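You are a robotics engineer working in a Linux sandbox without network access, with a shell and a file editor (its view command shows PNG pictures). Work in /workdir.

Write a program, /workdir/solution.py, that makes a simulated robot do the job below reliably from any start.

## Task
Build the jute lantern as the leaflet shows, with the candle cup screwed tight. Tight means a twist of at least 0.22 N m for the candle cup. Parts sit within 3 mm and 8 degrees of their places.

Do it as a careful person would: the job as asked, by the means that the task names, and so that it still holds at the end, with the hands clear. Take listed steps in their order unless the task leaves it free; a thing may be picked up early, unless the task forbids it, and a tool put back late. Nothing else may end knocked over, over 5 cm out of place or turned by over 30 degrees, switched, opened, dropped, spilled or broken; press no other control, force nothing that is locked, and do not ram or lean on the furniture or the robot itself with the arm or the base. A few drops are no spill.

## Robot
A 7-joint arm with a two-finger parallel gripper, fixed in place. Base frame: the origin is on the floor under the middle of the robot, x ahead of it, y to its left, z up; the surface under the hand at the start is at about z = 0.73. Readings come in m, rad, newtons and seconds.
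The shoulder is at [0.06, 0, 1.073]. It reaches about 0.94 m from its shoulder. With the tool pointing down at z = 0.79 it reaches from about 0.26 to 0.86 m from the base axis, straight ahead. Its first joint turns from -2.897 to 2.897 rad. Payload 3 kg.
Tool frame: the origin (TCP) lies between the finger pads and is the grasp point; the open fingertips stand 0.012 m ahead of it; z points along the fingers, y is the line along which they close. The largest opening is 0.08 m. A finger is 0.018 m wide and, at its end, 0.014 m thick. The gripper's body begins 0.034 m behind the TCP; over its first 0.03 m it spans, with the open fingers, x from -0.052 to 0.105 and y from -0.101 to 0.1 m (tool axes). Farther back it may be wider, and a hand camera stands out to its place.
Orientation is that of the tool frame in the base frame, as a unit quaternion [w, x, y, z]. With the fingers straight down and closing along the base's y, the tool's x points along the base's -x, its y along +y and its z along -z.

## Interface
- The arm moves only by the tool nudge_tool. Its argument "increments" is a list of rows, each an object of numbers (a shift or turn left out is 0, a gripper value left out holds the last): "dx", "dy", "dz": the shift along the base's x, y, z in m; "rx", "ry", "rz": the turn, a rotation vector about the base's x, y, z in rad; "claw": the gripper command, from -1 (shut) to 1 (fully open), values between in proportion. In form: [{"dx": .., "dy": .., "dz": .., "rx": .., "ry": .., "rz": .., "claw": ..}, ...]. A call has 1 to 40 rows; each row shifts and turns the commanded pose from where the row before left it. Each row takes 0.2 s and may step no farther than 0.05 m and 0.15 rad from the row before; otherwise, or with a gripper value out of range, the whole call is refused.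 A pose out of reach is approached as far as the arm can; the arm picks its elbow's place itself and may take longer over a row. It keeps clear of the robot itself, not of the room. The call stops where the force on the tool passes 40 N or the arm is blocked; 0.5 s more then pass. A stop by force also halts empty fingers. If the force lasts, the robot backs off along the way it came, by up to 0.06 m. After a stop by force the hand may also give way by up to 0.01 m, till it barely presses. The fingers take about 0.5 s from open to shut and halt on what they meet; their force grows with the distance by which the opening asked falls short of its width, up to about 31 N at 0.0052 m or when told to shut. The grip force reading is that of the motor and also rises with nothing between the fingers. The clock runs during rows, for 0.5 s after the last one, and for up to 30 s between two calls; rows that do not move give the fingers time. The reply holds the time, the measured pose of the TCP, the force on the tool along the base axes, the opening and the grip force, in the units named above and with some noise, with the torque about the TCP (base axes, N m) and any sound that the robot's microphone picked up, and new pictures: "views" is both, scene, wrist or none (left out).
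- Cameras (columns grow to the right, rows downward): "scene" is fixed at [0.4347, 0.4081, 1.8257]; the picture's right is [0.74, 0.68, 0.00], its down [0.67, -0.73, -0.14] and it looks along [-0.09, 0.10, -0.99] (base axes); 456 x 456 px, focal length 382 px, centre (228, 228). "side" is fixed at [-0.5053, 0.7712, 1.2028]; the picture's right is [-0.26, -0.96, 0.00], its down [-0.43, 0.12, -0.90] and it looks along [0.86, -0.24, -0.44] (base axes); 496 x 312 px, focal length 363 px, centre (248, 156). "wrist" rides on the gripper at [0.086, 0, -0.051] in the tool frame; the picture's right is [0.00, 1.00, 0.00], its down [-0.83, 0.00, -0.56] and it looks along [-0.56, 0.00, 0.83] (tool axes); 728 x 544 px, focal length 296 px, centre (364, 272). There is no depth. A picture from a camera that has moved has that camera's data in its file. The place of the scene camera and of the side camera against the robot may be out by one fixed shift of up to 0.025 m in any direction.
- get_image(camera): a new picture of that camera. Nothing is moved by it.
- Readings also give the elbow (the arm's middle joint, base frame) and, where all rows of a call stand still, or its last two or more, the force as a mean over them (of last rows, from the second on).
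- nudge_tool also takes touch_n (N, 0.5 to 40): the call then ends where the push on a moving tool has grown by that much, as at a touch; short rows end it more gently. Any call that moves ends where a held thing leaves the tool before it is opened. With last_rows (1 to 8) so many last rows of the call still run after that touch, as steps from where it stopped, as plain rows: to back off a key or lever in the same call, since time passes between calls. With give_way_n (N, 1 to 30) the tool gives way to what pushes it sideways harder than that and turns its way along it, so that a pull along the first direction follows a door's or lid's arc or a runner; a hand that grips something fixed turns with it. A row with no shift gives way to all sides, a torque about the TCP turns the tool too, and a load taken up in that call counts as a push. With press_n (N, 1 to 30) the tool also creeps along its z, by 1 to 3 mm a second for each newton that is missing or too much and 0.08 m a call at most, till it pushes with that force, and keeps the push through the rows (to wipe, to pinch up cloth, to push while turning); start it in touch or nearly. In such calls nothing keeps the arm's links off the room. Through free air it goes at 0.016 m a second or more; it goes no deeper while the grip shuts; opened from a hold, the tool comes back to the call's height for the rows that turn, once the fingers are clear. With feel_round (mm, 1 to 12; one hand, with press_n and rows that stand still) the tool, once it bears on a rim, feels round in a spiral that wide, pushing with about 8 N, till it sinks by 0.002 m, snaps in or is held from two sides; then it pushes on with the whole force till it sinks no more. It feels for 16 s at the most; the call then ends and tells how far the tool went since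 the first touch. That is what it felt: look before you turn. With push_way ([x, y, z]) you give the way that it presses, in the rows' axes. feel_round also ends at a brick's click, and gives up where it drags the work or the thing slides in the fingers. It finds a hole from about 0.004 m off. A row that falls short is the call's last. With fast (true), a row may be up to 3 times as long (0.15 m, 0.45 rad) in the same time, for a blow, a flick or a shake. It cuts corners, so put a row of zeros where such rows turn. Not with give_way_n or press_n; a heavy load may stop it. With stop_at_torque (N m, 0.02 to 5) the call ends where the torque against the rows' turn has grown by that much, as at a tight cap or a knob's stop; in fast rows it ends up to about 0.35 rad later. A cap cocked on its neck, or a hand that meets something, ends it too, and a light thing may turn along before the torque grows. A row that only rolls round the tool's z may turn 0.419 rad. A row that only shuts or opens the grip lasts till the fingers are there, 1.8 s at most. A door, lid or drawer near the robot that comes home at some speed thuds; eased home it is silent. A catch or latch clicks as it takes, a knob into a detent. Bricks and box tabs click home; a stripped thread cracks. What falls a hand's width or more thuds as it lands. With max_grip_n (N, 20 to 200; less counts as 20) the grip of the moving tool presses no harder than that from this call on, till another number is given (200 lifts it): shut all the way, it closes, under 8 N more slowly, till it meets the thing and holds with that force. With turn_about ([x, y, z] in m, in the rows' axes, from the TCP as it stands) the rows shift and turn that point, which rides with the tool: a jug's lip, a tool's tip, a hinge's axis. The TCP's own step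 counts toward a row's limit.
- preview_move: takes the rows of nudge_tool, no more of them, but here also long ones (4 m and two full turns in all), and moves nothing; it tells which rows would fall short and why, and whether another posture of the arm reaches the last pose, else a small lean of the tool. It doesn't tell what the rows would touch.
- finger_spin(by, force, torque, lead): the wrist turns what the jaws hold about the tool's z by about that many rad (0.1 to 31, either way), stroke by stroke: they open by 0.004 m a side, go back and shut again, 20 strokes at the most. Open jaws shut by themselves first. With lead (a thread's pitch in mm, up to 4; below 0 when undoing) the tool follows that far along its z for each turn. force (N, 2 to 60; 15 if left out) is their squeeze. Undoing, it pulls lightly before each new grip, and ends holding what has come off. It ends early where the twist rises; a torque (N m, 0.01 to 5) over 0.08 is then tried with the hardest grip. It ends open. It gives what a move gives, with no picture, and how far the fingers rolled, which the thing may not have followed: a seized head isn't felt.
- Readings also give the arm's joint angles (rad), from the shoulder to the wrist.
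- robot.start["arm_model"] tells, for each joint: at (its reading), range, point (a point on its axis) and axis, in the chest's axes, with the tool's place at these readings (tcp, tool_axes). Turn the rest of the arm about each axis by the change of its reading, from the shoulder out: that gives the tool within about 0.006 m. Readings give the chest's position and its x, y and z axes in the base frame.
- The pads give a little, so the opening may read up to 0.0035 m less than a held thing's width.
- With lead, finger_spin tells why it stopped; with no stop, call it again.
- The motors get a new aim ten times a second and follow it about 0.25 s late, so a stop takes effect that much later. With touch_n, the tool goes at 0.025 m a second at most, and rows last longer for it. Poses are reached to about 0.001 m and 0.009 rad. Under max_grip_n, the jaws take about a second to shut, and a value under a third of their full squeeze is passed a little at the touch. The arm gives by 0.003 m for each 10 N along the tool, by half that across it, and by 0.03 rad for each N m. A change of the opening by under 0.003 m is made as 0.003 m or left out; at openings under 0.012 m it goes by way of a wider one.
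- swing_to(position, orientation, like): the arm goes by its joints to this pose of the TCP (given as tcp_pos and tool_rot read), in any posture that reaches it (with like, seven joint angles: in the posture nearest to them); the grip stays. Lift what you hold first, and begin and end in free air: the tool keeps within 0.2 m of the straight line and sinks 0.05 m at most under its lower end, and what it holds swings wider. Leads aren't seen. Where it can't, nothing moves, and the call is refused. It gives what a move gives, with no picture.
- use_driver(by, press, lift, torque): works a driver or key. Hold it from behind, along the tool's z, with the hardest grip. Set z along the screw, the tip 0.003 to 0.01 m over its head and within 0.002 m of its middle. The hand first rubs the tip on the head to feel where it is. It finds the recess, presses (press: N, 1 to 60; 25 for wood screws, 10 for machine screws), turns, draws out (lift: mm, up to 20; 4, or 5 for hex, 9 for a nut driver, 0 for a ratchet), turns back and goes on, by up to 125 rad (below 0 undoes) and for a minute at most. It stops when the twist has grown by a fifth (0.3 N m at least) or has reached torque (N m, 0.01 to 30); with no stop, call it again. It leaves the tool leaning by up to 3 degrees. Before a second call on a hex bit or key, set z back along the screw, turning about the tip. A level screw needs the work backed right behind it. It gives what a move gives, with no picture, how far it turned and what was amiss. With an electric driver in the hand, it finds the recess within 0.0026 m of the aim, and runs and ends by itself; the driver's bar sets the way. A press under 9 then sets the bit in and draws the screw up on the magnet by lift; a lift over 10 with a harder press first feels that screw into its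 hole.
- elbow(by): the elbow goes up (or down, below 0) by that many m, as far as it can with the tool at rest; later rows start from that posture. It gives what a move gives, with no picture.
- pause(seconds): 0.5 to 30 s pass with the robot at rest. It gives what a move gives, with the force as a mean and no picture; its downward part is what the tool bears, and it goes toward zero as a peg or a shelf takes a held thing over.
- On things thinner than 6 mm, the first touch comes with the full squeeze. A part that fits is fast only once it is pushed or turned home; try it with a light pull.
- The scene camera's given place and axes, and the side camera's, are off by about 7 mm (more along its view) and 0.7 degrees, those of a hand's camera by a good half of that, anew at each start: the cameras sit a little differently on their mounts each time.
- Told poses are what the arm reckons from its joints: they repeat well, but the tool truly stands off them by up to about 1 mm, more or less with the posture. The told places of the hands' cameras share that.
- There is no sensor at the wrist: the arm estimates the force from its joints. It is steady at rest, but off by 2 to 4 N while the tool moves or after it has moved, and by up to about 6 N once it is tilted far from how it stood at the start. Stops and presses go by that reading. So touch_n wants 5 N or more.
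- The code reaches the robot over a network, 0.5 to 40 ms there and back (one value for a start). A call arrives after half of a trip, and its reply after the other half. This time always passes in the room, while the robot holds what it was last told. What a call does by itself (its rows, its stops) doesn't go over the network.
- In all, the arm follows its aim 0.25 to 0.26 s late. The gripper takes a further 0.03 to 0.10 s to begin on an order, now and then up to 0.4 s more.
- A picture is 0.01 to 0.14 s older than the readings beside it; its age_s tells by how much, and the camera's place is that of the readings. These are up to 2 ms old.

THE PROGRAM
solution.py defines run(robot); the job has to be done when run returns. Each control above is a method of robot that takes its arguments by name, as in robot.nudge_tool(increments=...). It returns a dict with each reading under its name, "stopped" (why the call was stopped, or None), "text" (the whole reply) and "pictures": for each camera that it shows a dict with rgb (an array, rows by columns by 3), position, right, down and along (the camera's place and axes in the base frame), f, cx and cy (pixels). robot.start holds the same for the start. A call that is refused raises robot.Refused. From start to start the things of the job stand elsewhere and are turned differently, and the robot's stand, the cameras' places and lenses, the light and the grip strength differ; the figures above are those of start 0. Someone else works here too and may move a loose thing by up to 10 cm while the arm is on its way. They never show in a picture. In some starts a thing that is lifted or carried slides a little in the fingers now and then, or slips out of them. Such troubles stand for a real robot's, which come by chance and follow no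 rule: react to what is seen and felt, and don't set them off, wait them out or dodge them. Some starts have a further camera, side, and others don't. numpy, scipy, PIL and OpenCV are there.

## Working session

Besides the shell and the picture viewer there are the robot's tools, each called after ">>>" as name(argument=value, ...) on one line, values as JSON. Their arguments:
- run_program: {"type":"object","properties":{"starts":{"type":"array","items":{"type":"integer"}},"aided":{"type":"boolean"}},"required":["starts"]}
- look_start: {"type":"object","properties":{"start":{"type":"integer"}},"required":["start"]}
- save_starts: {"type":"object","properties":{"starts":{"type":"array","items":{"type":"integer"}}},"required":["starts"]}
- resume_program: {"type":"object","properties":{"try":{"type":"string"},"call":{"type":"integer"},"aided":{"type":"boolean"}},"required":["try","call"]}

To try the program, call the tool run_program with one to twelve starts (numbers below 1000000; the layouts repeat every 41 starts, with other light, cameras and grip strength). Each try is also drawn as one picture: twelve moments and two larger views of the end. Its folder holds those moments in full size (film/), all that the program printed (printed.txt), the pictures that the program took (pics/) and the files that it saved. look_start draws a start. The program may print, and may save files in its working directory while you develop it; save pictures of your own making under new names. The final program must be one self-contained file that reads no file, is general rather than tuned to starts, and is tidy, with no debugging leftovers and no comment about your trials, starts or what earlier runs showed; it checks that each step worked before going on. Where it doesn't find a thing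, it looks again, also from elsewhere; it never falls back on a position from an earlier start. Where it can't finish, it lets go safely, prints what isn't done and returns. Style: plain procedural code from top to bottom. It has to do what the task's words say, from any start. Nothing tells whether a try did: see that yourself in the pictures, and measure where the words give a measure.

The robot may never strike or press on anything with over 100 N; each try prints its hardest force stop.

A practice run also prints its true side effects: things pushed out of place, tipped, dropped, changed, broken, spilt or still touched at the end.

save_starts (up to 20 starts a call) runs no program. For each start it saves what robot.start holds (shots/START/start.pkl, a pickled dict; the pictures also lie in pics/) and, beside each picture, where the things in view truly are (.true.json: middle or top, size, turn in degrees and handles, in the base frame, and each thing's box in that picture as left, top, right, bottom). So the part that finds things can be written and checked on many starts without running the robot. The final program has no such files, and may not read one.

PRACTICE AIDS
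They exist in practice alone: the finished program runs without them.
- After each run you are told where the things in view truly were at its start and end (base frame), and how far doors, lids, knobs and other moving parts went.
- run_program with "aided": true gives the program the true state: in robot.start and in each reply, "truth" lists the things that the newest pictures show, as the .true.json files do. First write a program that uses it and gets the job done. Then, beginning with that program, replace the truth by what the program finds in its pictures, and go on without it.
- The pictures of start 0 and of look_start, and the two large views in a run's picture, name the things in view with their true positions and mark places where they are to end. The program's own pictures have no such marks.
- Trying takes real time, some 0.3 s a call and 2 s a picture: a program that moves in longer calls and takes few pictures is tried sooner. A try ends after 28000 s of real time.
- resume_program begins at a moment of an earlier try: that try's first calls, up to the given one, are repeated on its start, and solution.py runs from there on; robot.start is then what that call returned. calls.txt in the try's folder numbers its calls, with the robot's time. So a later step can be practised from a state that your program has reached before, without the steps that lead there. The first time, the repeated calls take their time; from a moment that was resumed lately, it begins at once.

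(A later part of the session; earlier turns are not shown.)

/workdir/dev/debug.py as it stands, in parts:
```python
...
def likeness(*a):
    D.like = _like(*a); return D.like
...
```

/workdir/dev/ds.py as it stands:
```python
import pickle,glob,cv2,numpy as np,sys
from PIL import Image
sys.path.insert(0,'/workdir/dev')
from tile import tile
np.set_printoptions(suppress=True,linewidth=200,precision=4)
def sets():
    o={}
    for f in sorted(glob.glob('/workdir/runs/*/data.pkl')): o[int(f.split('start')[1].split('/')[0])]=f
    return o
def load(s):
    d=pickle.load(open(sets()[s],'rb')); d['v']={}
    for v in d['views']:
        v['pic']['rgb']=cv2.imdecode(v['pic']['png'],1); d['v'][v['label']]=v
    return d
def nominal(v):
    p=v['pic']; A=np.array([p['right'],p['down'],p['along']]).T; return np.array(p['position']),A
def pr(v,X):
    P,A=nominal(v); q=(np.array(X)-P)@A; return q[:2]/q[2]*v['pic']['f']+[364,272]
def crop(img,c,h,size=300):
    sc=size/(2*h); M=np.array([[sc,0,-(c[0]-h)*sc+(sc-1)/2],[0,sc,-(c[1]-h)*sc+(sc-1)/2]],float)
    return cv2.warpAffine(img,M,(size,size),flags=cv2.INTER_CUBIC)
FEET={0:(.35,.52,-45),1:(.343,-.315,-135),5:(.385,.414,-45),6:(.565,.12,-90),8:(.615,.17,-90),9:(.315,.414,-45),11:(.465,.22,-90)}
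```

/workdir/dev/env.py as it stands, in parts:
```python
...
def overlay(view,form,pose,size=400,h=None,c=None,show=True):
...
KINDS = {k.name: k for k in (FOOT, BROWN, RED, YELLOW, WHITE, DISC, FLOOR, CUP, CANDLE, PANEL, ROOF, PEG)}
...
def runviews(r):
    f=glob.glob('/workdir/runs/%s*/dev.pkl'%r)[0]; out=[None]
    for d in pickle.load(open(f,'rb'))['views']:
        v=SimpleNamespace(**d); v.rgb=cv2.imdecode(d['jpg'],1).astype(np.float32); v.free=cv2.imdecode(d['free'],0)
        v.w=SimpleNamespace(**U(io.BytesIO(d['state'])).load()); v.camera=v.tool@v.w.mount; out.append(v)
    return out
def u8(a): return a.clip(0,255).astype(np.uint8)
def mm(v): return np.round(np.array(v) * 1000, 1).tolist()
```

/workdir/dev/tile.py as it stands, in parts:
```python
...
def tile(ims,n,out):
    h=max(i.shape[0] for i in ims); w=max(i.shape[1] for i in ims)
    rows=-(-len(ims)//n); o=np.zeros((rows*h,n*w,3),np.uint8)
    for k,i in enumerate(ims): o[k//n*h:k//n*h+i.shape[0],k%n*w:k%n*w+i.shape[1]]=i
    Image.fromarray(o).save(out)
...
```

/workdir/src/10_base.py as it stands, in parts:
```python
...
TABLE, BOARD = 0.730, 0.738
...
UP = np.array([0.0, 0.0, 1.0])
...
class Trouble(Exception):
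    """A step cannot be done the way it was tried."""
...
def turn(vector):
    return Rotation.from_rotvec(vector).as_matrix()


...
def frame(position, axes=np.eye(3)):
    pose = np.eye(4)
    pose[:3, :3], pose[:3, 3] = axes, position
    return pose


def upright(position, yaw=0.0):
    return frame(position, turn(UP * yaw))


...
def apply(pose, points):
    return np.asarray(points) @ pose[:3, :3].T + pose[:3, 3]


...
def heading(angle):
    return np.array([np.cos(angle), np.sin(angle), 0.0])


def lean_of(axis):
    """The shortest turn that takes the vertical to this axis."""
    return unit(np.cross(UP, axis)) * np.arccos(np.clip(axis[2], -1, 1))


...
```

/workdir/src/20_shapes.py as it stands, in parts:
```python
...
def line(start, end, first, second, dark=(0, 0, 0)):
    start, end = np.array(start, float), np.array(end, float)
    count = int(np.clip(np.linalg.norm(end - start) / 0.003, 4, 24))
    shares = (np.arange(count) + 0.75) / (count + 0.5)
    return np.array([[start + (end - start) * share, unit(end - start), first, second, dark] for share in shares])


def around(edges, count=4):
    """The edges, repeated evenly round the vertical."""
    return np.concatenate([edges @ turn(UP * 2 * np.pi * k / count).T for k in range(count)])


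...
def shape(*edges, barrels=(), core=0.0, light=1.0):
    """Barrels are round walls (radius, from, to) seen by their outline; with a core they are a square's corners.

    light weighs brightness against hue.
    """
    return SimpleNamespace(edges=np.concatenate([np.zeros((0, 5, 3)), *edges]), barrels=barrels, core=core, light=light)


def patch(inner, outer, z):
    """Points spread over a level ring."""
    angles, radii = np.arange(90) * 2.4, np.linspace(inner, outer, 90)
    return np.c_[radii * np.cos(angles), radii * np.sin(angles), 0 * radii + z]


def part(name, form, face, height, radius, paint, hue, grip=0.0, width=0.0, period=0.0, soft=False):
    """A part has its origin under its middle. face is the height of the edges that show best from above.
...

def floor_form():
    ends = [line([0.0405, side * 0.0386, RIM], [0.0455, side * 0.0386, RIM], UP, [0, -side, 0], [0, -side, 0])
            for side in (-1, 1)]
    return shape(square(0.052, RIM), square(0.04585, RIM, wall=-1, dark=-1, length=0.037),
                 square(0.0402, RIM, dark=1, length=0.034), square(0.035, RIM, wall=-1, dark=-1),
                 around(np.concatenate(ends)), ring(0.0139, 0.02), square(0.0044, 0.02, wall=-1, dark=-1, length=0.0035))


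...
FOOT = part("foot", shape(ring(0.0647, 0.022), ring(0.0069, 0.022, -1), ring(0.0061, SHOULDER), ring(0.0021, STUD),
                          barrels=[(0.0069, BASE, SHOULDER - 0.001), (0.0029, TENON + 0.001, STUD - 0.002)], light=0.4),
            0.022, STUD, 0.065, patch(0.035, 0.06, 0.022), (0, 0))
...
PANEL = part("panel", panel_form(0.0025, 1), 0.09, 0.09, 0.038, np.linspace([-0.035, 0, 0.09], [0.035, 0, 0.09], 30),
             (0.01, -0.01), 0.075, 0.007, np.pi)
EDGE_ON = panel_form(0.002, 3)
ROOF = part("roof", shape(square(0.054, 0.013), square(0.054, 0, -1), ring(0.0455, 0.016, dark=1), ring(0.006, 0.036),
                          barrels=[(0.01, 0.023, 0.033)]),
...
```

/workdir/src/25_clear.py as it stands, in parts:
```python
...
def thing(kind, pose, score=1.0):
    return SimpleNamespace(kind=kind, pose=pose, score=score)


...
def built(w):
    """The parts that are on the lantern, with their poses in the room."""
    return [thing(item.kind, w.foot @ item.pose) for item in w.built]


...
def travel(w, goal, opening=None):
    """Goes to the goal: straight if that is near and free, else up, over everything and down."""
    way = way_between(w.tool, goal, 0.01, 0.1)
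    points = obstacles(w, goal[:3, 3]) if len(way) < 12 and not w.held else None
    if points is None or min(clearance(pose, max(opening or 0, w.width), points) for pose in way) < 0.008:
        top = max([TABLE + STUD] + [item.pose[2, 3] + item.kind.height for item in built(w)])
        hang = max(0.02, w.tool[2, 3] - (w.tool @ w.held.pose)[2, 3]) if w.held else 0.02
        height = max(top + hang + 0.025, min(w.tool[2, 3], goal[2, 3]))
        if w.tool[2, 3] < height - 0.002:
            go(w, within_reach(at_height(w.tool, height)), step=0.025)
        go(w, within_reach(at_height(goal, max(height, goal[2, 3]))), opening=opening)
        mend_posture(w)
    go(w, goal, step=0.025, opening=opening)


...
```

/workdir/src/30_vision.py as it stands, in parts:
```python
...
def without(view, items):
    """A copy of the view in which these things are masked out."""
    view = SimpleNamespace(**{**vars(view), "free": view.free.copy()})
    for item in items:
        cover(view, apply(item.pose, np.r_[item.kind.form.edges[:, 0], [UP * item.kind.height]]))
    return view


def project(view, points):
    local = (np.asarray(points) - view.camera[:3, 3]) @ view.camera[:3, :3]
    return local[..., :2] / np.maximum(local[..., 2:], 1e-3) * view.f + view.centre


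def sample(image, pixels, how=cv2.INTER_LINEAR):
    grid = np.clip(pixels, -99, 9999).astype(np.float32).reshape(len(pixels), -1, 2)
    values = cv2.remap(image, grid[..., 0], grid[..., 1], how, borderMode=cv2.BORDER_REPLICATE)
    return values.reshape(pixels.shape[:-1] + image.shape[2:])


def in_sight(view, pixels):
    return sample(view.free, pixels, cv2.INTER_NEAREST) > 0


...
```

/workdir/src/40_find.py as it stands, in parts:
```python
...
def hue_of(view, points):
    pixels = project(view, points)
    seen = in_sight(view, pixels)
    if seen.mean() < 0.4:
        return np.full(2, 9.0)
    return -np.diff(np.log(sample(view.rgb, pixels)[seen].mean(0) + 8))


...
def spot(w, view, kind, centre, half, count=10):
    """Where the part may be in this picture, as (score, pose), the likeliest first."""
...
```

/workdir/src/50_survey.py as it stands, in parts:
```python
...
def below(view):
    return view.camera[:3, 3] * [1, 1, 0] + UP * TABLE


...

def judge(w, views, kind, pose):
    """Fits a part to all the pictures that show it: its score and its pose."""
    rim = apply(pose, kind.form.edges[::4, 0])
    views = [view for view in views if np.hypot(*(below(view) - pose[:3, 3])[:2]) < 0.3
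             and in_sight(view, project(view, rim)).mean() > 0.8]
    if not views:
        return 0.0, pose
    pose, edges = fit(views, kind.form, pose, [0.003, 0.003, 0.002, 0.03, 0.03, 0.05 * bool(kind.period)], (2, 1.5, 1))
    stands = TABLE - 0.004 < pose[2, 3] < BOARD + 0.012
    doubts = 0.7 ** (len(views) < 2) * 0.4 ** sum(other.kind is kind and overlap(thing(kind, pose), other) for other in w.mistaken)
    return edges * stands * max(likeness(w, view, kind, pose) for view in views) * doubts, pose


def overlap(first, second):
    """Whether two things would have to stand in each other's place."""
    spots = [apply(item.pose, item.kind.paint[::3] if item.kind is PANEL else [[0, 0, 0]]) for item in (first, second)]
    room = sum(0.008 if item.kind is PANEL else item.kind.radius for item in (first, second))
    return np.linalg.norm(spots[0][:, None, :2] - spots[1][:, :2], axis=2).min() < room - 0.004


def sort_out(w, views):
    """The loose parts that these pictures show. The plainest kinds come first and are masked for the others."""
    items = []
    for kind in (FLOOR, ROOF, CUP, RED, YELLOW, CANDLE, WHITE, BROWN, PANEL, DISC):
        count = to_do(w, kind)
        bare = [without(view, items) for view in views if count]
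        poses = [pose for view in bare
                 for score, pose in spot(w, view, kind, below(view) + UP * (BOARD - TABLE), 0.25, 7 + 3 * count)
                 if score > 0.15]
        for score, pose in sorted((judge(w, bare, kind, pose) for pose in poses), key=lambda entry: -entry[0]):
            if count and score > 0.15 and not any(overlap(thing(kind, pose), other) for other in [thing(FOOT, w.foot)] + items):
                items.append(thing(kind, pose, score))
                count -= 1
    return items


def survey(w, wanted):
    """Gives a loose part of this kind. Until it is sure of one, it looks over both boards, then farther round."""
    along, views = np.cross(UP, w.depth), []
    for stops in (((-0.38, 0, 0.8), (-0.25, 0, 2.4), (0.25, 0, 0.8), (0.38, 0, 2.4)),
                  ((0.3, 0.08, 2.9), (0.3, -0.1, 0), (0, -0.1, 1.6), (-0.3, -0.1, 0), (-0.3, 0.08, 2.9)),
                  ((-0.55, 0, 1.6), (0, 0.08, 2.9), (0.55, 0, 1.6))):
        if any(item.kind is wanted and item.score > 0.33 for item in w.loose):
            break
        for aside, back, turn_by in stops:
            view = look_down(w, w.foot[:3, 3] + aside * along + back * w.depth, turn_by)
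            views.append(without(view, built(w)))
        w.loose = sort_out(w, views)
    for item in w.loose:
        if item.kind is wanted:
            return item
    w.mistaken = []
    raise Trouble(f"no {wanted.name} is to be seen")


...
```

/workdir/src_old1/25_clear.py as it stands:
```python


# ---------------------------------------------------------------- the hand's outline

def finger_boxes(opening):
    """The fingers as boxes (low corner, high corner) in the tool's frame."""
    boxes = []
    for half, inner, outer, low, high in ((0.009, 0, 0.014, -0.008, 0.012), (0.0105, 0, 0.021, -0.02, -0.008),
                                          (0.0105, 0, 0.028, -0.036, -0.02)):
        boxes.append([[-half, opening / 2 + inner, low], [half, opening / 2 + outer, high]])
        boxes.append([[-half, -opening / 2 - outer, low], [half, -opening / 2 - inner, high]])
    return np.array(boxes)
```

>>> run_program(starts=[1,2,5,8,12,15], aided=true)

```text
start 1: the program ran to its end; ended at 572 s after 273 calls; force stops 0; side effects: none; picture: runs/033_start1/film.png
truly, at the start (base frame, m): wound drum middle [0.477, -0.231, 0.749], turned -126.0 degrees; walnut disc middle [0.475, 0.016, 0.743], turned 58.0 degrees; wound drum middle [0.569, 0.065, 0.749], turned -155.0 degrees; walnut disc middle [0.481, -0.115, 0.743], turned 91.0 degrees; wound drum middle [0.668, -0.109, 0.748], turned 89.0 degrees; walnut disc middle [0.425, -0.07, 0.743], turned 60.0 degrees; wound drum middle [0.504, -0.047, 0.747], turned -61.0 degrees; slotted lantern floor middle [0.105, -0.387, 0.748], turned -54.0 degrees; battery candle middle [0.184, -0.473, 0.764], turned 21.0 degrees; wound shade panel middle [0.215, -0.499, 0.783], turned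 -133.0 degrees; wound shade panel middle [0.252, -0.533, 0.783], turned -133.0 degrees; wound shade panel middle [0.12, -0.602, 0.783], turned -133.0 degrees; wound shade panel middle [0.157, -0.636, 0.783], turned -133.0 degrees; lantern roof middle [-0.055, -0.514, 0.756], turned 147.0 degrees; candle cup middle [0.028, -0.599, 0.75], turned -34.0 degrees; drum board middle [0.509, -0.092, 0.737], turned -136.0 degrees
truly, at the end (base frame, m): wound drum middle [0.477, -0.231, 0.749], turned -126.0 degrees; walnut disc middle [0.475, 0.016, 0.743], turned 58.0 degrees; wound drum middle [0.569, 0.065, 0.749], turned -155.0 degrees; walnut disc middle [0.481, -0.115, 0.743], turned 91.0 degrees; wound drum middle [0.668, -0.109, 0.748], turned 89.0 degrees; walnut disc middle [0.425, -0.07, 0.743], turned 60.0 degrees; wound drum middle [0.504, -0.047, 0.747], turned -61.0 degrees; slotted lantern floor middle [0.342, -0.314, 0.874], turned -57.0 degrees; battery candle middle [0.342, -0.315, 0.924], turned 53.0 degrees; wound shade panel middle [0.403, -0.41, 0.734], turned -79.0 degrees; wound shade panel middle [0.284, -0.377, 0.751], turned -103.0 degrees; wound shade panel middle [0.345, -0.43, 0.748], turned 167.0 degrees; wound shade panel middle [0.156, -0.635, 0.783], turned -133.0 degrees; lantern roof middle [-0.055, -0.514, 0.756], turned 147.0 degrees; candle cup middle [0.342, -0.314, 0.898], turned 5.0 degrees; shade board middle [0.105, -0.492, 0.739], turned -133.0 degrees
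Setback: the candle is not where it was seen.
The lantern is built.

start 2: the program ran to its end; ended at 522 s after 249 calls; force stops 0; side effects: none; picture: runs/033_start2/film.png
truly, at the start (base frame, m): wound drum middle [0.185, 0.751, 0.747], turned -135.0 degrees; walnut disc middle [-0.057, 0.653, 0.743], turned 159.0 degrees; wound drum middle [0.067, 0.634, 0.749], turned -85.0 degrees; walnut disc middle [0.0, 0.596, 0.743], turned 25.0 degrees; wound drum middle [0.17, 0.56, 0.748], turned -65.0 degrees; walnut disc middle [0.035, 0.495, 0.743], turned -47.0 degrees; wound drum middle [0.093, 0.541, 0.747], turned -71.0 degrees; slotted lantern floor middle [0.327, 0.194, 0.748], turned 18.0 degrees; battery candle middle [0.554, 0.155, 0.764], turned -148.0 degrees; wound shade panel middle [0.494, 0.321, 0.783], turned -49.0 degrees; wound shade panel middle [0.531, 0.354, 0.783], turned -49.0 degrees; wound shade panel middle [0.586, 0.215, 0.783], turned -49.0 degrees; wound shade panel middle [0.624, 0.248, 0.783], turned -49.0 degrees; lantern roof middle [0.459, 0.112, 0.756], turned -145.0 degrees; candle cup middle [0.448, 0.267, 0.75], turned 131.0 degrees; shade board middle [0.476, 0.212, 0.739], turned -49.0 degrees
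truly, at the end (base frame, m): wound drum middle [0.185, 0.751, 0.747], turned -135.0 degrees; walnut disc middle [-0.057, 0.653, 0.743], turned 159.0 degrees; wound drum middle [0.067, 0.634, 0.749], turned -85.0 degrees; walnut disc middle [0.0, 0.596, 0.743], turned 25.0 degrees; wound drum middle [0.17, 0.56, 0.748], turned -65.0 degrees; walnut disc middle [0.035, 0.495, 0.743], turned -47.0 degrees; wound drum middle [0.093, 0.541, 0.747], turned -71.0 degrees; slotted lantern floor middle [0.279, 0.449, 0.874], turned 36.0 degrees; battery candle middle [0.279, 0.45, 0.924], turned -90.0 degrees; wound shade panel middle [0.498, 0.325, 0.783], turned -49.0 degrees; wound shade panel middle [0.531, 0.354, 0.783], turned -49.0 degrees; wound shade panel middle [0.523, 0.329, 0.783], turned -50.0 degrees; wound shade panel middle [0.628, 0.253, 0.783], turned -49.0 degrees; lantern roof middle [0.459, 0.112, 0.756], turned -145.0 degrees; candle cup middle [0.279, 0.449, 0.898], turned -175.0 degrees; leaflet middle [0.479, 0.661, 0.863], turned -45.0 degrees
The lantern is built.

start 5: the program ran to its end; ended at 522 s after 257 calls; force stops 0; side effects: none; picture: runs/033_start5/film.png
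truly, at the start (base frame, m): wound drum middle [0.274, 0.525, 0.749], turned 70.0 degrees; walnut disc middle [0.093, 0.529, 0.743], turned 94.0 degrees; wound drum middle [0.097, 0.692, 0.749], turned 74.0 degrees; walnut disc middle [0.158, 0.625, 0.743], turned 130.0 degrees; wound drum middle [0.243, 0.747, 0.746], turned 152.0 degrees; walnut disc middle [0.198, 0.484, 0.743], turned -125.0 degrees; wound drum middle [0.037, 0.57, 0.747], turned 113.0 degrees; slotted lantern floor middle [0.454, 0.16, 0.748], turned -47.0 degrees; battery candle middle [0.493, 0.249, 0.764], turned 36.0 degrees; wound shade panel middle [0.596, 0.279, 0.783], turned -47.0 degrees; wound shade panel middle [0.633, 0.313, 0.783], turned -47.0 degrees; wound shade panel middle [0.692, 0.177, 0.783], turned -47.0 degrees; wound shade panel middle [0.728, 0.211, 0.783], turned -47.0 degrees; lantern roof middle [0.563, 0.043, 0.756], turned -47.0 degrees; candle cup middle [0.609, 0.149, 0.75], turned -19.0 degrees; lantern foot middle [0.385, 0.414, 0.813], turned -45.0 degrees
truly, at the end (base frame, m): wound drum middle [0.274, 0.525, 0.749], turned 70.0 degrees; walnut disc middle [0.093, 0.529, 0.743], turned 94.0 degrees; wound drum middle [0.097, 0.692, 0.749], turned 74.0 degrees; walnut disc middle [0.158, 0.625, 0.743], turned 130.0 degrees; wound drum middle [0.243, 0.747, 0.746], turned 152.0 degrees; walnut disc middle [0.198, 0.484, 0.743], turned -125.0 degrees; wound drum middle [0.037, 0.57, 0.747], turned 113.0 degrees; slotted lantern floor middle [0.385, 0.414, 0.874], turned -55.0 degrees; battery candle middle [0.385, 0.415, 0.924], turned 70.0 degrees; wound shade panel middle [0.411, 0.453, 0.923], turned -55.0 degrees; wound shade panel middle [0.629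, 0.308, 0.783], turned -47.0 degrees; wound shade panel middle [0.619, 0.221, 0.748], turned -51.0 degrees; wound shade panel middle [0.418, 0.532, 0.734], turned 72.0 degrees; lantern roof middle [0.563, 0.043, 0.756], turned -47.0 degrees; candle cup middle [0.385, 0.414, 0.898], turned 21.0 degrees; leaflet middle [0.528, 0.635, 0.863], turned -44.0 degrees
The lantern is built.

start 8: the program ran to its end; ended at 520 s after 255 calls; force stops 0; side effects: none; picture: runs/033_start8/film.png
truly, at the start (base frame, m): wound drum middle [0.413, 0.423, 0.748], turned 157.0 degrees; walnut disc middle [0.503, 0.506, 0.743], turned 46.0 degrees; wound drum middle [0.613, 0.481, 0.749], turned 77.0 degrees; walnut disc middle [0.496, 0.592, 0.743], turned -32.0 degrees; wound drum middle [0.417, 0.608, 0.745], turned 141.0 degrees; walnut disc middle [0.574, 0.582, 0.743], turned -101.0 degrees; wound drum middle [0.561, 0.354, 0.747], turned 85.0 degrees; slotted lantern floor middle [0.465, -0.062, 0.748], turned -76.0 degrees; battery candle middle [0.579, -0.137, 0.764], turned 84.0 degrees; wound shade panel middle [0.66, -0.044, 0.783], turned -89.0 degrees; wound shade panel middle [0.71, -0.044, 0.783], turned -89.0 degrees; wound shade panel middle [0.662, -0.184, 0.783], turned -89.0 degrees; wound shade panel middle [0.712, -0.184, 0.783], turned -89.0 degrees; lantern roof middle [0.555, -0.254, 0.756], turned -96.0 degrees; candle cup middle [0.615, -0.015, 0.75], turned 108.0 degrees; lantern foot middle [0.615, 0.17, 0.813], turned -90.0 degrees
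truly, at the end (base frame, m): wound drum middle [0.413, 0.423, 0.748], turned 157.0 degrees; walnut disc middle [0.503, 0.506, 0.743], turned 46.0 degrees; wound drum middle [0.613, 0.481, 0.749], turned 77.0 degrees; walnut disc middle [0.496, 0.592, 0.743], turned -32.0 degrees; wound drum middle [0.417, 0.608, 0.745], turned 141.0 degrees; walnut disc middle [0.574, 0.582, 0.743], turned -101.0 degrees; wound drum middle [0.561, 0.354, 0.747], turned 85.0 degrees; slotted lantern floor middle [0.615, 0.168, 0.874], turned -101.0 degrees; battery candle middle [0.614, 0.169, 0.924], turned 131.0 degrees; wound shade panel middle [0.654, 0.164, 0.951], turned -98.0 degrees; wound shade panel middle [0.742, 0.251, 0.738], turned 26.0 degrees; wound shade panel middle [0.679, -0.121, 0.783], turned -91.0 degrees; wound shade panel middle [0.66, 0.159, 0.915], turned -101.0 degrees; lantern roof middle [0.555, -0.254, 0.756], turned -96.0 degrees; candle cup middle [0.615, 0.168, 0.898], turned 159.0 degrees; leaflet middle [0.893, 0.135, 0.863], turned -90.0 degrees
The lantern is built.

start 12: the program ran to its end; ended at 533 s after 262 calls; force stops 0; side effects: none; picture: runs/033_start12/film.png
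truly, at the start (base frame, m): wound drum middle [0.66, 0.392, 0.749], turned -30.0 degrees; walnut disc middle [0.52, 0.515, 0.743], turned -114.0 degrees; wound drum middle [0.556, 0.582, 0.749], turned 2.0 degrees; walnut disc middle [0.584, 0.485, 0.743], turned -28.0 degrees; wound drum middle [0.473, 0.591, 0.748], turned -114.0 degrees; walnut disc middle [0.5, 0.342, 0.743], turned -105.0 degrees; wound drum middle [0.558, 0.399, 0.747], turned -16.0 degrees; slotted lantern floor middle [0.562, -0.01, 0.748], turned -115.0 degrees; battery candle middle [0.57, -0.243, 0.764], turned 146.0 degrees; wound shade panel middle [0.676, -0.059, 0.783], turned -94.0 degrees; wound shade panel middle [0.726, -0.063, 0.783], turned -94.0 degrees; wound shade panel middle [0.666, -0.199, 0.783], turned -94.0 degrees; wound shade panel middle [0.716, -0.203, 0.783], turned -94.0 degrees; lantern roof middle [0.46, -0.172, 0.756], turned -100.0 degrees; candle cup middle [0.605, -0.125, 0.75], turned -173.0 degrees; shade board middle [0.586, -0.123, 0.739], turned -94.0 degrees
truly, at the end (base frame, m): wound drum middle [0.66, 0.392, 0.749], turned -30.0 degrees; walnut disc middle [0.52, 0.515, 0.743], turned -114.0 degrees; wound drum middle [0.556, 0.582, 0.749], turned 2.0 degrees; walnut disc middle [0.584, 0.485, 0.743], turned -28.0 degrees; wound drum middle [0.473, 0.591, 0.748], turned -114.0 degrees; walnut disc middle [0.5, 0.342, 0.743], turned -105.0 degrees; wound drum middle [0.558, 0.399, 0.747], turned -16.0 degrees; slotted lantern floor middle [0.614, 0.17, 0.874], turned -100.0 degrees; battery candle middle [0.615, 0.17, 0.924], turned -158.0 degrees; wound shade panel middle [0.671, -0.059, 0.783], turned -94.0 degrees; wound shade panel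 middle [0.671, 0.089, 0.768], turned 166.0 degrees; wound shade panel middle [0.656, 0.159, 0.921], turned -101.0 degrees; wound shade panel middle [0.723, 0.239, 0.734], turned -12.0 degrees; lantern roof middle [0.46, -0.172, 0.756], turned -100.0 degrees; candle cup middle [0.614, 0.17, 0.898], turned -91.0 degrees; lantern foot middle [0.614, 0.17, 0.813], turned -96.0 degrees
The lantern is built.

start 15: the program ran to its end; ended at 502 s after 247 calls; force stops 0; side effects: none; picture: runs/033_start15/film.png
truly, at the start (base frame, m): wound drum middle [0.59, 0.279, 0.749], turned 46.0 degrees; walnut disc middle [0.495, 0.362, 0.743], turned 178.0 degrees; wound drum middle [0.574, 0.435, 0.749], turned -110.0 degrees; walnut disc middle [0.492, 0.43, 0.743], turned 11.0 degrees; wound drum middle [0.695, 0.395, 0.748], turned -61.0 degrees; walnut disc middle [0.508, 0.304, 0.743], turned -143.0 degrees; wound drum middle [0.585, 0.357, 0.747], turned -87.0 degrees; slotted lantern floor middle [0.507, -0.059, 0.748], turned 178.0 degrees; battery candle middle [0.519, -0.149, 0.764], turned 122.0 degrees; wound shade panel middle [0.664, -0.105, 0.783], turned -92.0 degrees; wound shade panel middle [0.714, -0.107, 0.783], turned -92.0 degrees; wound shade panel middle [0.66, -0.245, 0.783], turned -92.0 degrees; wound shade panel middle [0.71, -0.247, 0.783], turned -92.0 degrees; lantern roof middle [0.573, -0.315, 0.756], turned -179.0 degrees; candle cup middle [0.619, -0.116, 0.75], turned -104.0 degrees; shade board middle [0.577, -0.173, 0.739], turned -92.0 degrees
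truly, at the end (base frame, m): wound drum middle [0.59, 0.279, 0.749], turned 46.0 degrees; walnut disc middle [0.495, 0.362, 0.743], turned 178.0 degrees; wound drum middle [0.574, 0.435, 0.749], turned -110.0 degrees; walnut disc middle [0.492, 0.43, 0.743], turned 11.0 degrees; wound drum middle [0.695, 0.395, 0.748], turned -61.0 degrees; walnut disc middle [0.508, 0.304, 0.743], turned -143.0 degrees; wound drum middle [0.585, 0.357, 0.747], turned -87.0 degrees; slotted lantern floor middle [0.615, 0.12, 0.874], turned 175.0 degrees; battery candle middle [0.614, 0.12, 0.924], turned 140.0 degrees; wound shade panel middle [0.658, -0.106, 0.783], turned -92.0 degrees; wound shade panel middle [0.72, -0.106, 0.783], turned -92.0 degrees; wound shade panel middle [0.659, 0.116, 0.915], turned -95.0 degrees; wound shade panel middle [0.712, 0.035, 0.775], turned -93.0 degrees; lantern roof middle [0.573, -0.315, 0.756], turned -179.0 degrees; candle cup middle [0.615, 0.12, 0.898], turned -40.0 degrees; leaflet middle [0.888, 0.119, 0.863], turned -89.0 degrees
The lantern is built.
```

```bash
cd /workdir && for d in runs/033_*; do echo $d; grep -E "INJECT|DROPPED" $d/log.txt | sed -E "s/ panel//g" | awk '/INJECT/{printf "%s ", $0; next} {last=$0; print ""} END{print last}' | cut -c1-330; done; python - <<'E'
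exec(open('dev/env.py').read())
ims=[]
for s in (1,5,8,12,15,2):
    V=runviews('033_start%d/'%s if 0 else '033_start%d'%s) if s!=1 else None
    if s==1:
        import shutil
        f='/workdir/runs/033_start1/dev.pkl'
        _g=glob.glob; glob.glob=lambda p:[f]; V=runviews('x'); glob.glob=_g
    L=[v for v in V[1:] if v.by=='look_down']
    v=L[-1]; ims.append(cv2.resize(u8(v.rgb[:480,44:684]*1.1),(600,450)))
tile(ims,3,'v/a.png')
E
```

```text
runs/033_start1
[193 v55] INJECT row 10 [214.9, -499.7, 1049.6] 
[218 v61] INJECT row 8 [251.0, -533.3, 1049.5] 
[242 v67] INJECT row 8 [119.2, -601.8, 1049.1] 
[265 v73] INJECT row 4 [156.4, -636.1, 838.7] 
[271 v74] DROPPED  [0.403, -0.41, 0.734] yaw -79.0 tilt 90 z [0.73, 0.737] |  [0.284, -0.377, 0.751] yaw -103.0 tilt 94 z [0.729, 0.772] |  [0.345, -0.43, 0.748] yaw 167.0 tilt 76 z [0.729, 0.766]
runs/033_start12
[170 v48] INJECT row 5 [676.7, -59.0, 838.2] 
[198 v55] INJECT row 4 [668.0, 219.1, 1045.2] 
[224 v61] INJECT row 0 [668.5, 220.9, 1045.3] 
[249 v68] INJECT row 7 [726.2, -62.2, 1047.8] 
[254 v69] DROPPED  [0.671, -0.059, 0.783] yaw -94.0 tilt 9 z [0.738, 0.828] |  [0.671, 0.089, 0.768] yaw 166.0 tilt 90 z [0.73, 0.806] |  [0.655, 0.158, 0.921] yaw -102.0 tilt 10 z [0.87, 0.972] |  [0.723, 0.239, 0.734] yaw -12.0 tilt 90 z [0.73, 0.737]
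runs/033_start15
[169 v48] INJECT row 0 [657.8, 117.2, 1045.9] 
[192 v54] INJECT row 4 [663.4, -106.1, 838.3] 
[217 v60] INJECT row 8 [709.8, -247.1, 1049.4] 
[234 v64] INJECT row 0 [714.0, -106.8, 1049.9] 
[239 v65] DROPPED  [0.658, -0.106, 0.783] yaw -92.0 tilt 9 z [0.738, 0.828] |  [0.72, -0.106, 0.783] yaw -92.0 tilt 9 z [0.738, 0.828] |  [0.659, 0.116, 0.915] yaw -95.0 tilt 1 z [0.87, 0.96]
runs/033_start2
[162 v46] INJECT row 6 [585.1, 214.6, 838.5] 
[179 v50] INJECT row 7 [493.1, 320.3, 837.7] 
[203 v56] INJECT row 8 [623.2, 247.5, 838.8] 
[242 v66] INJECT row 3 [585.7, 215.7, 1049.1] 
[247 v67] DROPPED  [0.498, 0.325, 0.783] yaw -49.0 tilt 9 z [0.738, 0.828] |  [0.628, 0.253, 0.783] yaw -49.0 tilt 9 z [0.738, 0.828]
runs/033_start5
[168 v48] INJECT row 2 [387.5, 487.7, 1045.9] 
[191 v54] INJECT row 4 [632.7, 312.7, 838.8] 
[216 v60] INJECT row 2 [691.6, 176.2, 1049.9] 
[244 v67] INJECT row 3 [387.5, 487.9, 1047.1] 
[249 v68] DROPPED  [0.411, 0.453, 0.923] yaw -55.0 tilt 15 z [0.87, 0.976] |  [0.629, 0.308, 0.783] yaw -47.0 tilt 9 z [0.738, 0.828] |  [0.619, 0.221, 0.748] yaw -51.0 tilt 90 z [0.738, 0.758] |  [0.418, 0.532, 0.734] yaw 72.0 tilt 90 z [0.73, 0.737]
runs/033_start8
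[164 v47] INJECT row 1 [662.5, -183.8, 1049.0] 
[188 v53] INJECT row 2 [656.6, 157.9, 1044.9] 
[216 v60] INJECT row 0 [656.2, 158.5, 1044.8] 
[242 v67] INJECT row 0 [671.8, 216.1, 1045.6] 
[248 v69] DROPPED  [0.654, 0.164, 0.951] yaw -98.0 tilt 28 z [0.907, 0.994] |  [0.742, 0.251, 0.738] yaw 26.0 tilt 82 z [0.729, 0.748] |  [0.66, 0.159, 0.915] yaw -101.0 tilt 5 z [0.869, 0.96]
```

View /workdir/v/a.png

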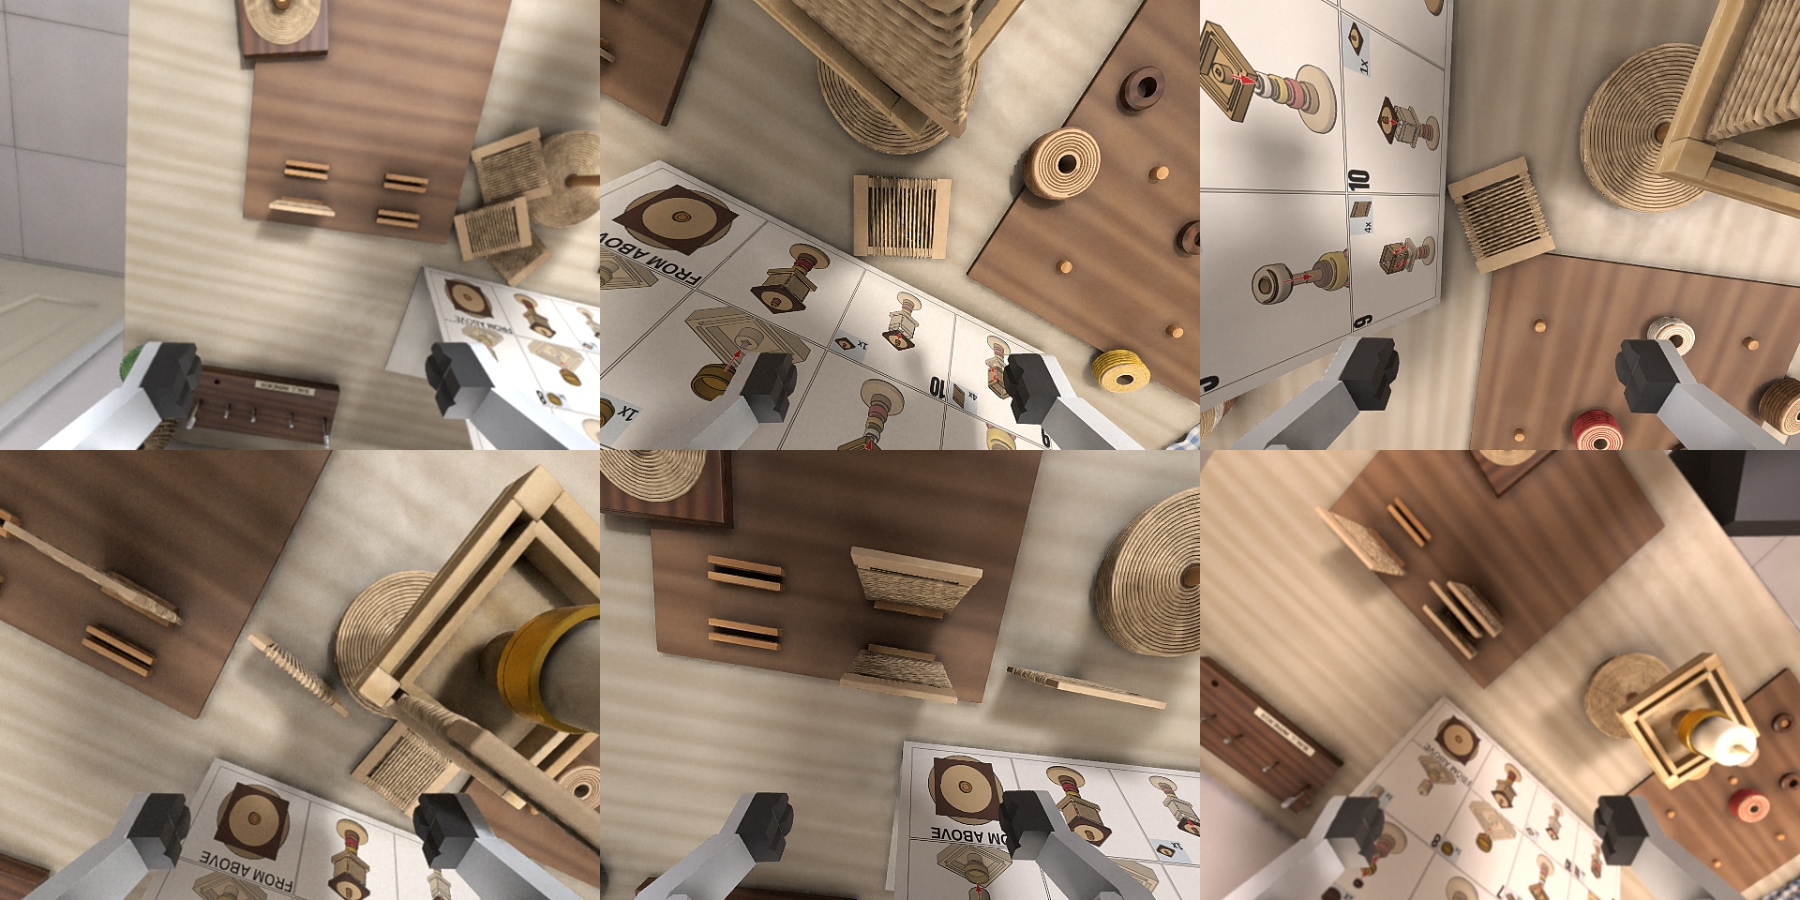

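```bash
cd /workdir && sed -i "s#f=glob.glob('/workdir/runs/%s\*/dev.pkl'%r)\[0\]#f='/workdir/runs/%s/dev.pkl'%r#" dev/env.py && python - <<'E'
exec(open('dev/env.py').read())
ims=[]
for s,c,yaw in ((5,[0.418,0.532,0.736],72),(8,[0.742,0.251,0.74],26),(5,[0.619,0.221,0.75],-51)):
    V=runviews('033_start%d'%s)
    L=[v for v in V[1:] if v.by=='look_down' and any(np.linalg.norm(np.array(t['centre'])-c)<0.006 for t in v.truth) and in_sight(v,project(v,np.array([c])))[0]]
    v=min(L,key=lambda v:np.linalg.norm(v.camera[:3,3]-c))
    P=upright(c,np.radians(yaw)+np.pi/2); g=np.arange(-0.06,0.06,0.0002)
    pts=apply(P,np.dstack(np.meshgrid(g,g)+(np.zeros((600,600)),)))
    im=u8(sample(v.rgb,project(v,pts),cv2.INTER_CUBIC)*1.25)
    for k in range(0,600,25): cv2.line(im,(k,0),(k,14 if k%50 else 24),(255,0,0)); cv2.line(im,(0,k),(14 if k%50 else 24,k),(255,0,0))
    ims.append(im); print(np.linalg.norm(v.camera[:3,3]-c), hue_of(v,apply(P,patch(0,0.03,0)))-v.w.hue)
tile(ims,3,'v/a.png')
E
```

```text
0.2653937404660637 [-0.0186 -0.0416]
0.26187939987677683 [0.0071 0.0008]
0.2511203060437845 [-0.0097 -0.053 ]
```

View /workdir/v/a.png

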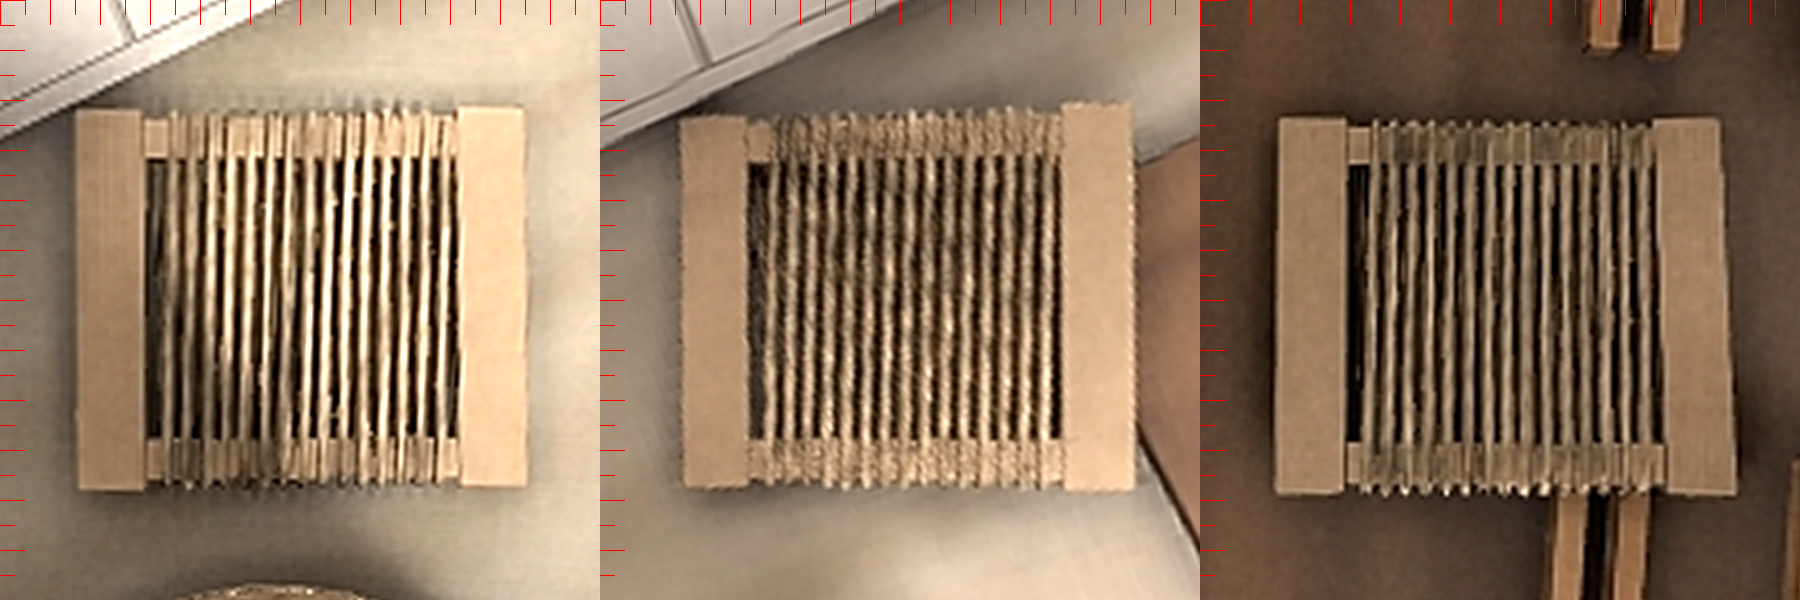

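```bash
cd /workdir && rm -rf src_old2 && cp -r src src_old2 && python - <<'E'
import re
def sub(f,a,b):
    s=open('src/'+f).read(); assert s.count(a)==1,(f,a,s.count(a)); open('src/'+f,'w').write(s.replace(a,b))

# shapes
sub('20_shapes.py','''def floor_form():''','''def lying_panel(name):
    """A panel on its face, with its top towards x."""
    z = 0.006
    edges = [line([0.045, -0.038, z], [0.045, 0.038, z], UP, [1, 0, 0]),
             line([0.032, -0.028, z], [0.032, 0.028, z], UP, [-1, 0, 0], [-1, 0, 0]),
             line([-0.032, 0.028, z], [0.032, 0.028, z], UP, [0, -1, 0], [0, -1, 0])[::2]]
    edges += [line([0.032, side * 0.038, z], [0.045, side * 0.038, z], UP, [0, side, 0]) for side in (-1, 1)] * 2
    return part(name, shape(around(np.concatenate(edges), 2)), z, 0.007, 0.045, patch(0, 0.03, z), (0, -0.03),
                0.012, 0.076, np.pi)


def floor_form():''')
sub('20_shapes.py','''ROOF = part(''','''FALLEN, LAID = lying_panel("fallen panel"), lying_panel("laid panel")
ROOF = part(''')

# travel
sub('25_clear.py','''        hang = max(0.02, w.tool[2, 3] - (w.tool @ w.held.pose)[2, 3]) if w.held else 0.02
''','''        load = apply(w.held.pose, np.r_[w.held.kind.form.edges[:, 0], [[0, 0, 0]]]) if w.held else np.zeros((1, 3))
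        hang = max(0.02, -(load @ w.tool[2, :3]).min(), -(load @ goal[2, :3]).min())
''')

# survey
sub('50_survey.py','''    stands = TABLE - 0.004 < pose[2, 3] < BOARD + 0.012
    doubts = 0.7 ** (len(views) < 2) * 0.4 ** sum(other.kind is kind and overlap(thing(kind, pose), other) for other in w.mistaken)
    return edges * stands * max(likeness(w, view, kind, pose) for view in views) * doubts, pose
''','''    mistakes = sum(other.kind is kind and overlap(thing(kind, pose), other) for other in w.mistaken)
    doubts = 0.7 ** (len(views) < 2) * 0.4 ** mistakes * (pose[2, 3] > TABLE - 0.004)
    return edges * max(likeness(w, view, kind, pose) for view in views) * doubts, pose
''')
sub('50_survey.py','''            if count and score > 0.15 and not any(overlap(thing(kind, pose), other) for other in [thing(FOOT, w.foot)] + items):
                items.append(thing(kind, pose, score))
                count -= 1
    return items
''','''            free = not any(overlap(thing(kind, pose), other) for other in [thing(FOOT, w.foot)] + items)
            if count and free and score > 0.15 and pose[2, 3] < BOARD + 0.012:
                items.append(thing(kind, pose, score))
                count -= 1
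    return items


def askew(view, kind, pose):
    """Poses that look much like this one in the picture: leaning to all sides, and higher or lower."""
    top = apply(pose, UP * kind.face)
    sight = view.camera[:3, 3] - top
    return [frame(top + sight * rise / sight[2], turn(lean) @ pose[:3, :3]) @ frame(-UP * kind.face)
            for rise in (-0.008, 0, 0.008, 0.016) for lean in [UP * 0] + [0.22 * heading(k * np.pi / 3) for k in range(6)]]


def rummage(w, views, kind, places, half):
    """A slow search for a part that may lean or rest on something. places are pairs of a view and a point in it."""
    def unbuilt(pose):
        return not any(item.kind is kind and np.linalg.norm(item.pose[:3, 3] - pose[:3, 3]) < 0.02 for item in built(w))

    leads = [(score, view, pose) for view, place in places for score, pose in spot(w, view, kind, place, half, 20)
             if unbuilt(pose)]
    found = [judge(w, views, kind, guess) for _, view, pose in sorted(leads, key=lambda lead: -lead[0])[:8]
             for guess in askew(view, kind, pose)]
    return [thing(kind, pose, score) for score, pose in found if score > 0.2 and unbuilt(pose)]
''')
sub('50_survey.py','''    """Gives a loose part of this kind. Until it is sure of one, it looks over both boards, then farther round."""
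    along, views = np.cross(UP, w.depth), []
''','''    """Gives a loose part of this kind. Until it is sure of one, it looks over both boards, then farther round."""
    def sure():
        return any(item.kind is wanted and item.score > SURE for item in w.loose)

    along, views = np.cross(UP, w.depth), []
''')
sub('50_survey.py','''        if any(item.kind is wanted and item.score > 0.33 for item in w.loose):
            break
''','''        if sure():
            break
''')
sub('50_survey.py','''    for item in w.loose:
        if item.kind is wanted:
            return item
    w.mistaken = []
    raise Trouble(f"no {wanted.name} is to be seen")
''','''    found = [item for item in w.loose if item.kind is wanted]
    if not sure():
        w.loose = [item for item in w.loose if item.kind is not wanted]
        views = [without(view, [item for item in w.loose if item.score > SURE]) for view in views]
        for kind in [wanted] + [FALLEN] * (wanted is PANEL):
            found += rummage(w, views, kind, [(view, below(view) + UP * (BOARD - TABLE)) for view in views], 0.2)
    if not found:
        w.mistaken = []
        raise Trouble(f"no {wanted.name} is to be seen")
    return max(found, key=lambda item: item.score)
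''')
sub('50_survey.py','''def judge(w''','''SURE = 0.33


def judge(w''')
E
cat > dev/t_rum.py <<'E'
exec(open('dev/env.py').read())
import time
KINDS.update({k.name:k for k in (FALLEN,LAID)})
ims=[]
for s,c in ((5,[0.418,0.532,0.734]),(8,[0.742,0.251,0.738]),(5,[0.619,0.221,0.748]),(1,[0.284,-0.377,0.751]),(1,[0.345,-0.43,0.748]),(1,[0.403,-0.41,0.734])):
    V=runviews('033_start%d'%s)
    L=[v for v in V[1:] if v.by=='look_down' and any(np.linalg.norm(np.array(t['centre'])-c)<0.006 for t in v.truth)][:3]
    w=L[-1].w; L=[without(v,built(w)) for v in L]
    t=time.time(); R=rummage(w,L,FALLEN,[(v,below(v)+UP*0.008) for v in L],0.2); R.sort(key=lambda i:-i.score)
    out=[]
    for i in R:
        if all(np.linalg.norm(i.pose[:3,3]-o.pose[:3,3])>0.02 for o in out): out.append(i)
    print(s,len(L),'%.0fs'%(time.time()-t),[('%.2f'%i.score,mm(apply(i.pose,UP*.0035)-c),'lean %.0f'%np.degrees(np.linalg.norm(lean_of(i.pose[:3,2])))) for i in out[:3]])
    if out: ims.append(overlay(min(L,key=lambda v:np.linalg.norm(v.camera[:3,3]-c)),FALLEN.form,out[0].pose,300))
tile(ims,6,'v/a.png')
E
python dev/t_rum.py
```

```text
5 3 5s [('0.71', [-0.4, 0.5, -0.9], 'lean 3'), ('0.37', [12.6, -15.1, 7.6], 'lean 0'), ('0.37', [-1.0, -4.9, 19.9], 'lean 16')]
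8 3 6s [('0.66', [-0.2, 0.9, -1.1], 'lean 10'), ('0.37', [-7.8, 16.5, 8.8], 'lean 13'), ('0.36', [16.9, -35.1, 2.4], 'lean 15')]
5 3 6s [('0.73', [-0.5, 0.9, -0.8], 'lean 7'), ('0.43', [16.1, 15.1, -4.4], 'lean 12'), ('0.41', [-12.6, -11.8, -13.1], 'lean 12')]
1 3 5s [('0.64', [61.1, -53.2, -2.5], 'lean 16'), ('0.39', [118.9, -33.3, -21.1], 'lean 9'), ('0.32', [64.1, -33.0, -15.2], 'lean 13')]
1 3 5s [('0.64', [0.1, -0.2, 0.5], 'lean 16'), ('0.39', [57.9, 19.7, -18.1], 'lean 9'), ('0.32', [3.1, 20.0, -12.2], 'lean 13')]
1 3 6s [('0.49', [0.4, -0.2, -1.4], 'lean 3'), ('0.34', [1.4, 2.7, 21.0], 'lean 12'), ('0.31', [-155.0, -115.9, 25.9], 'lean 12')]
```

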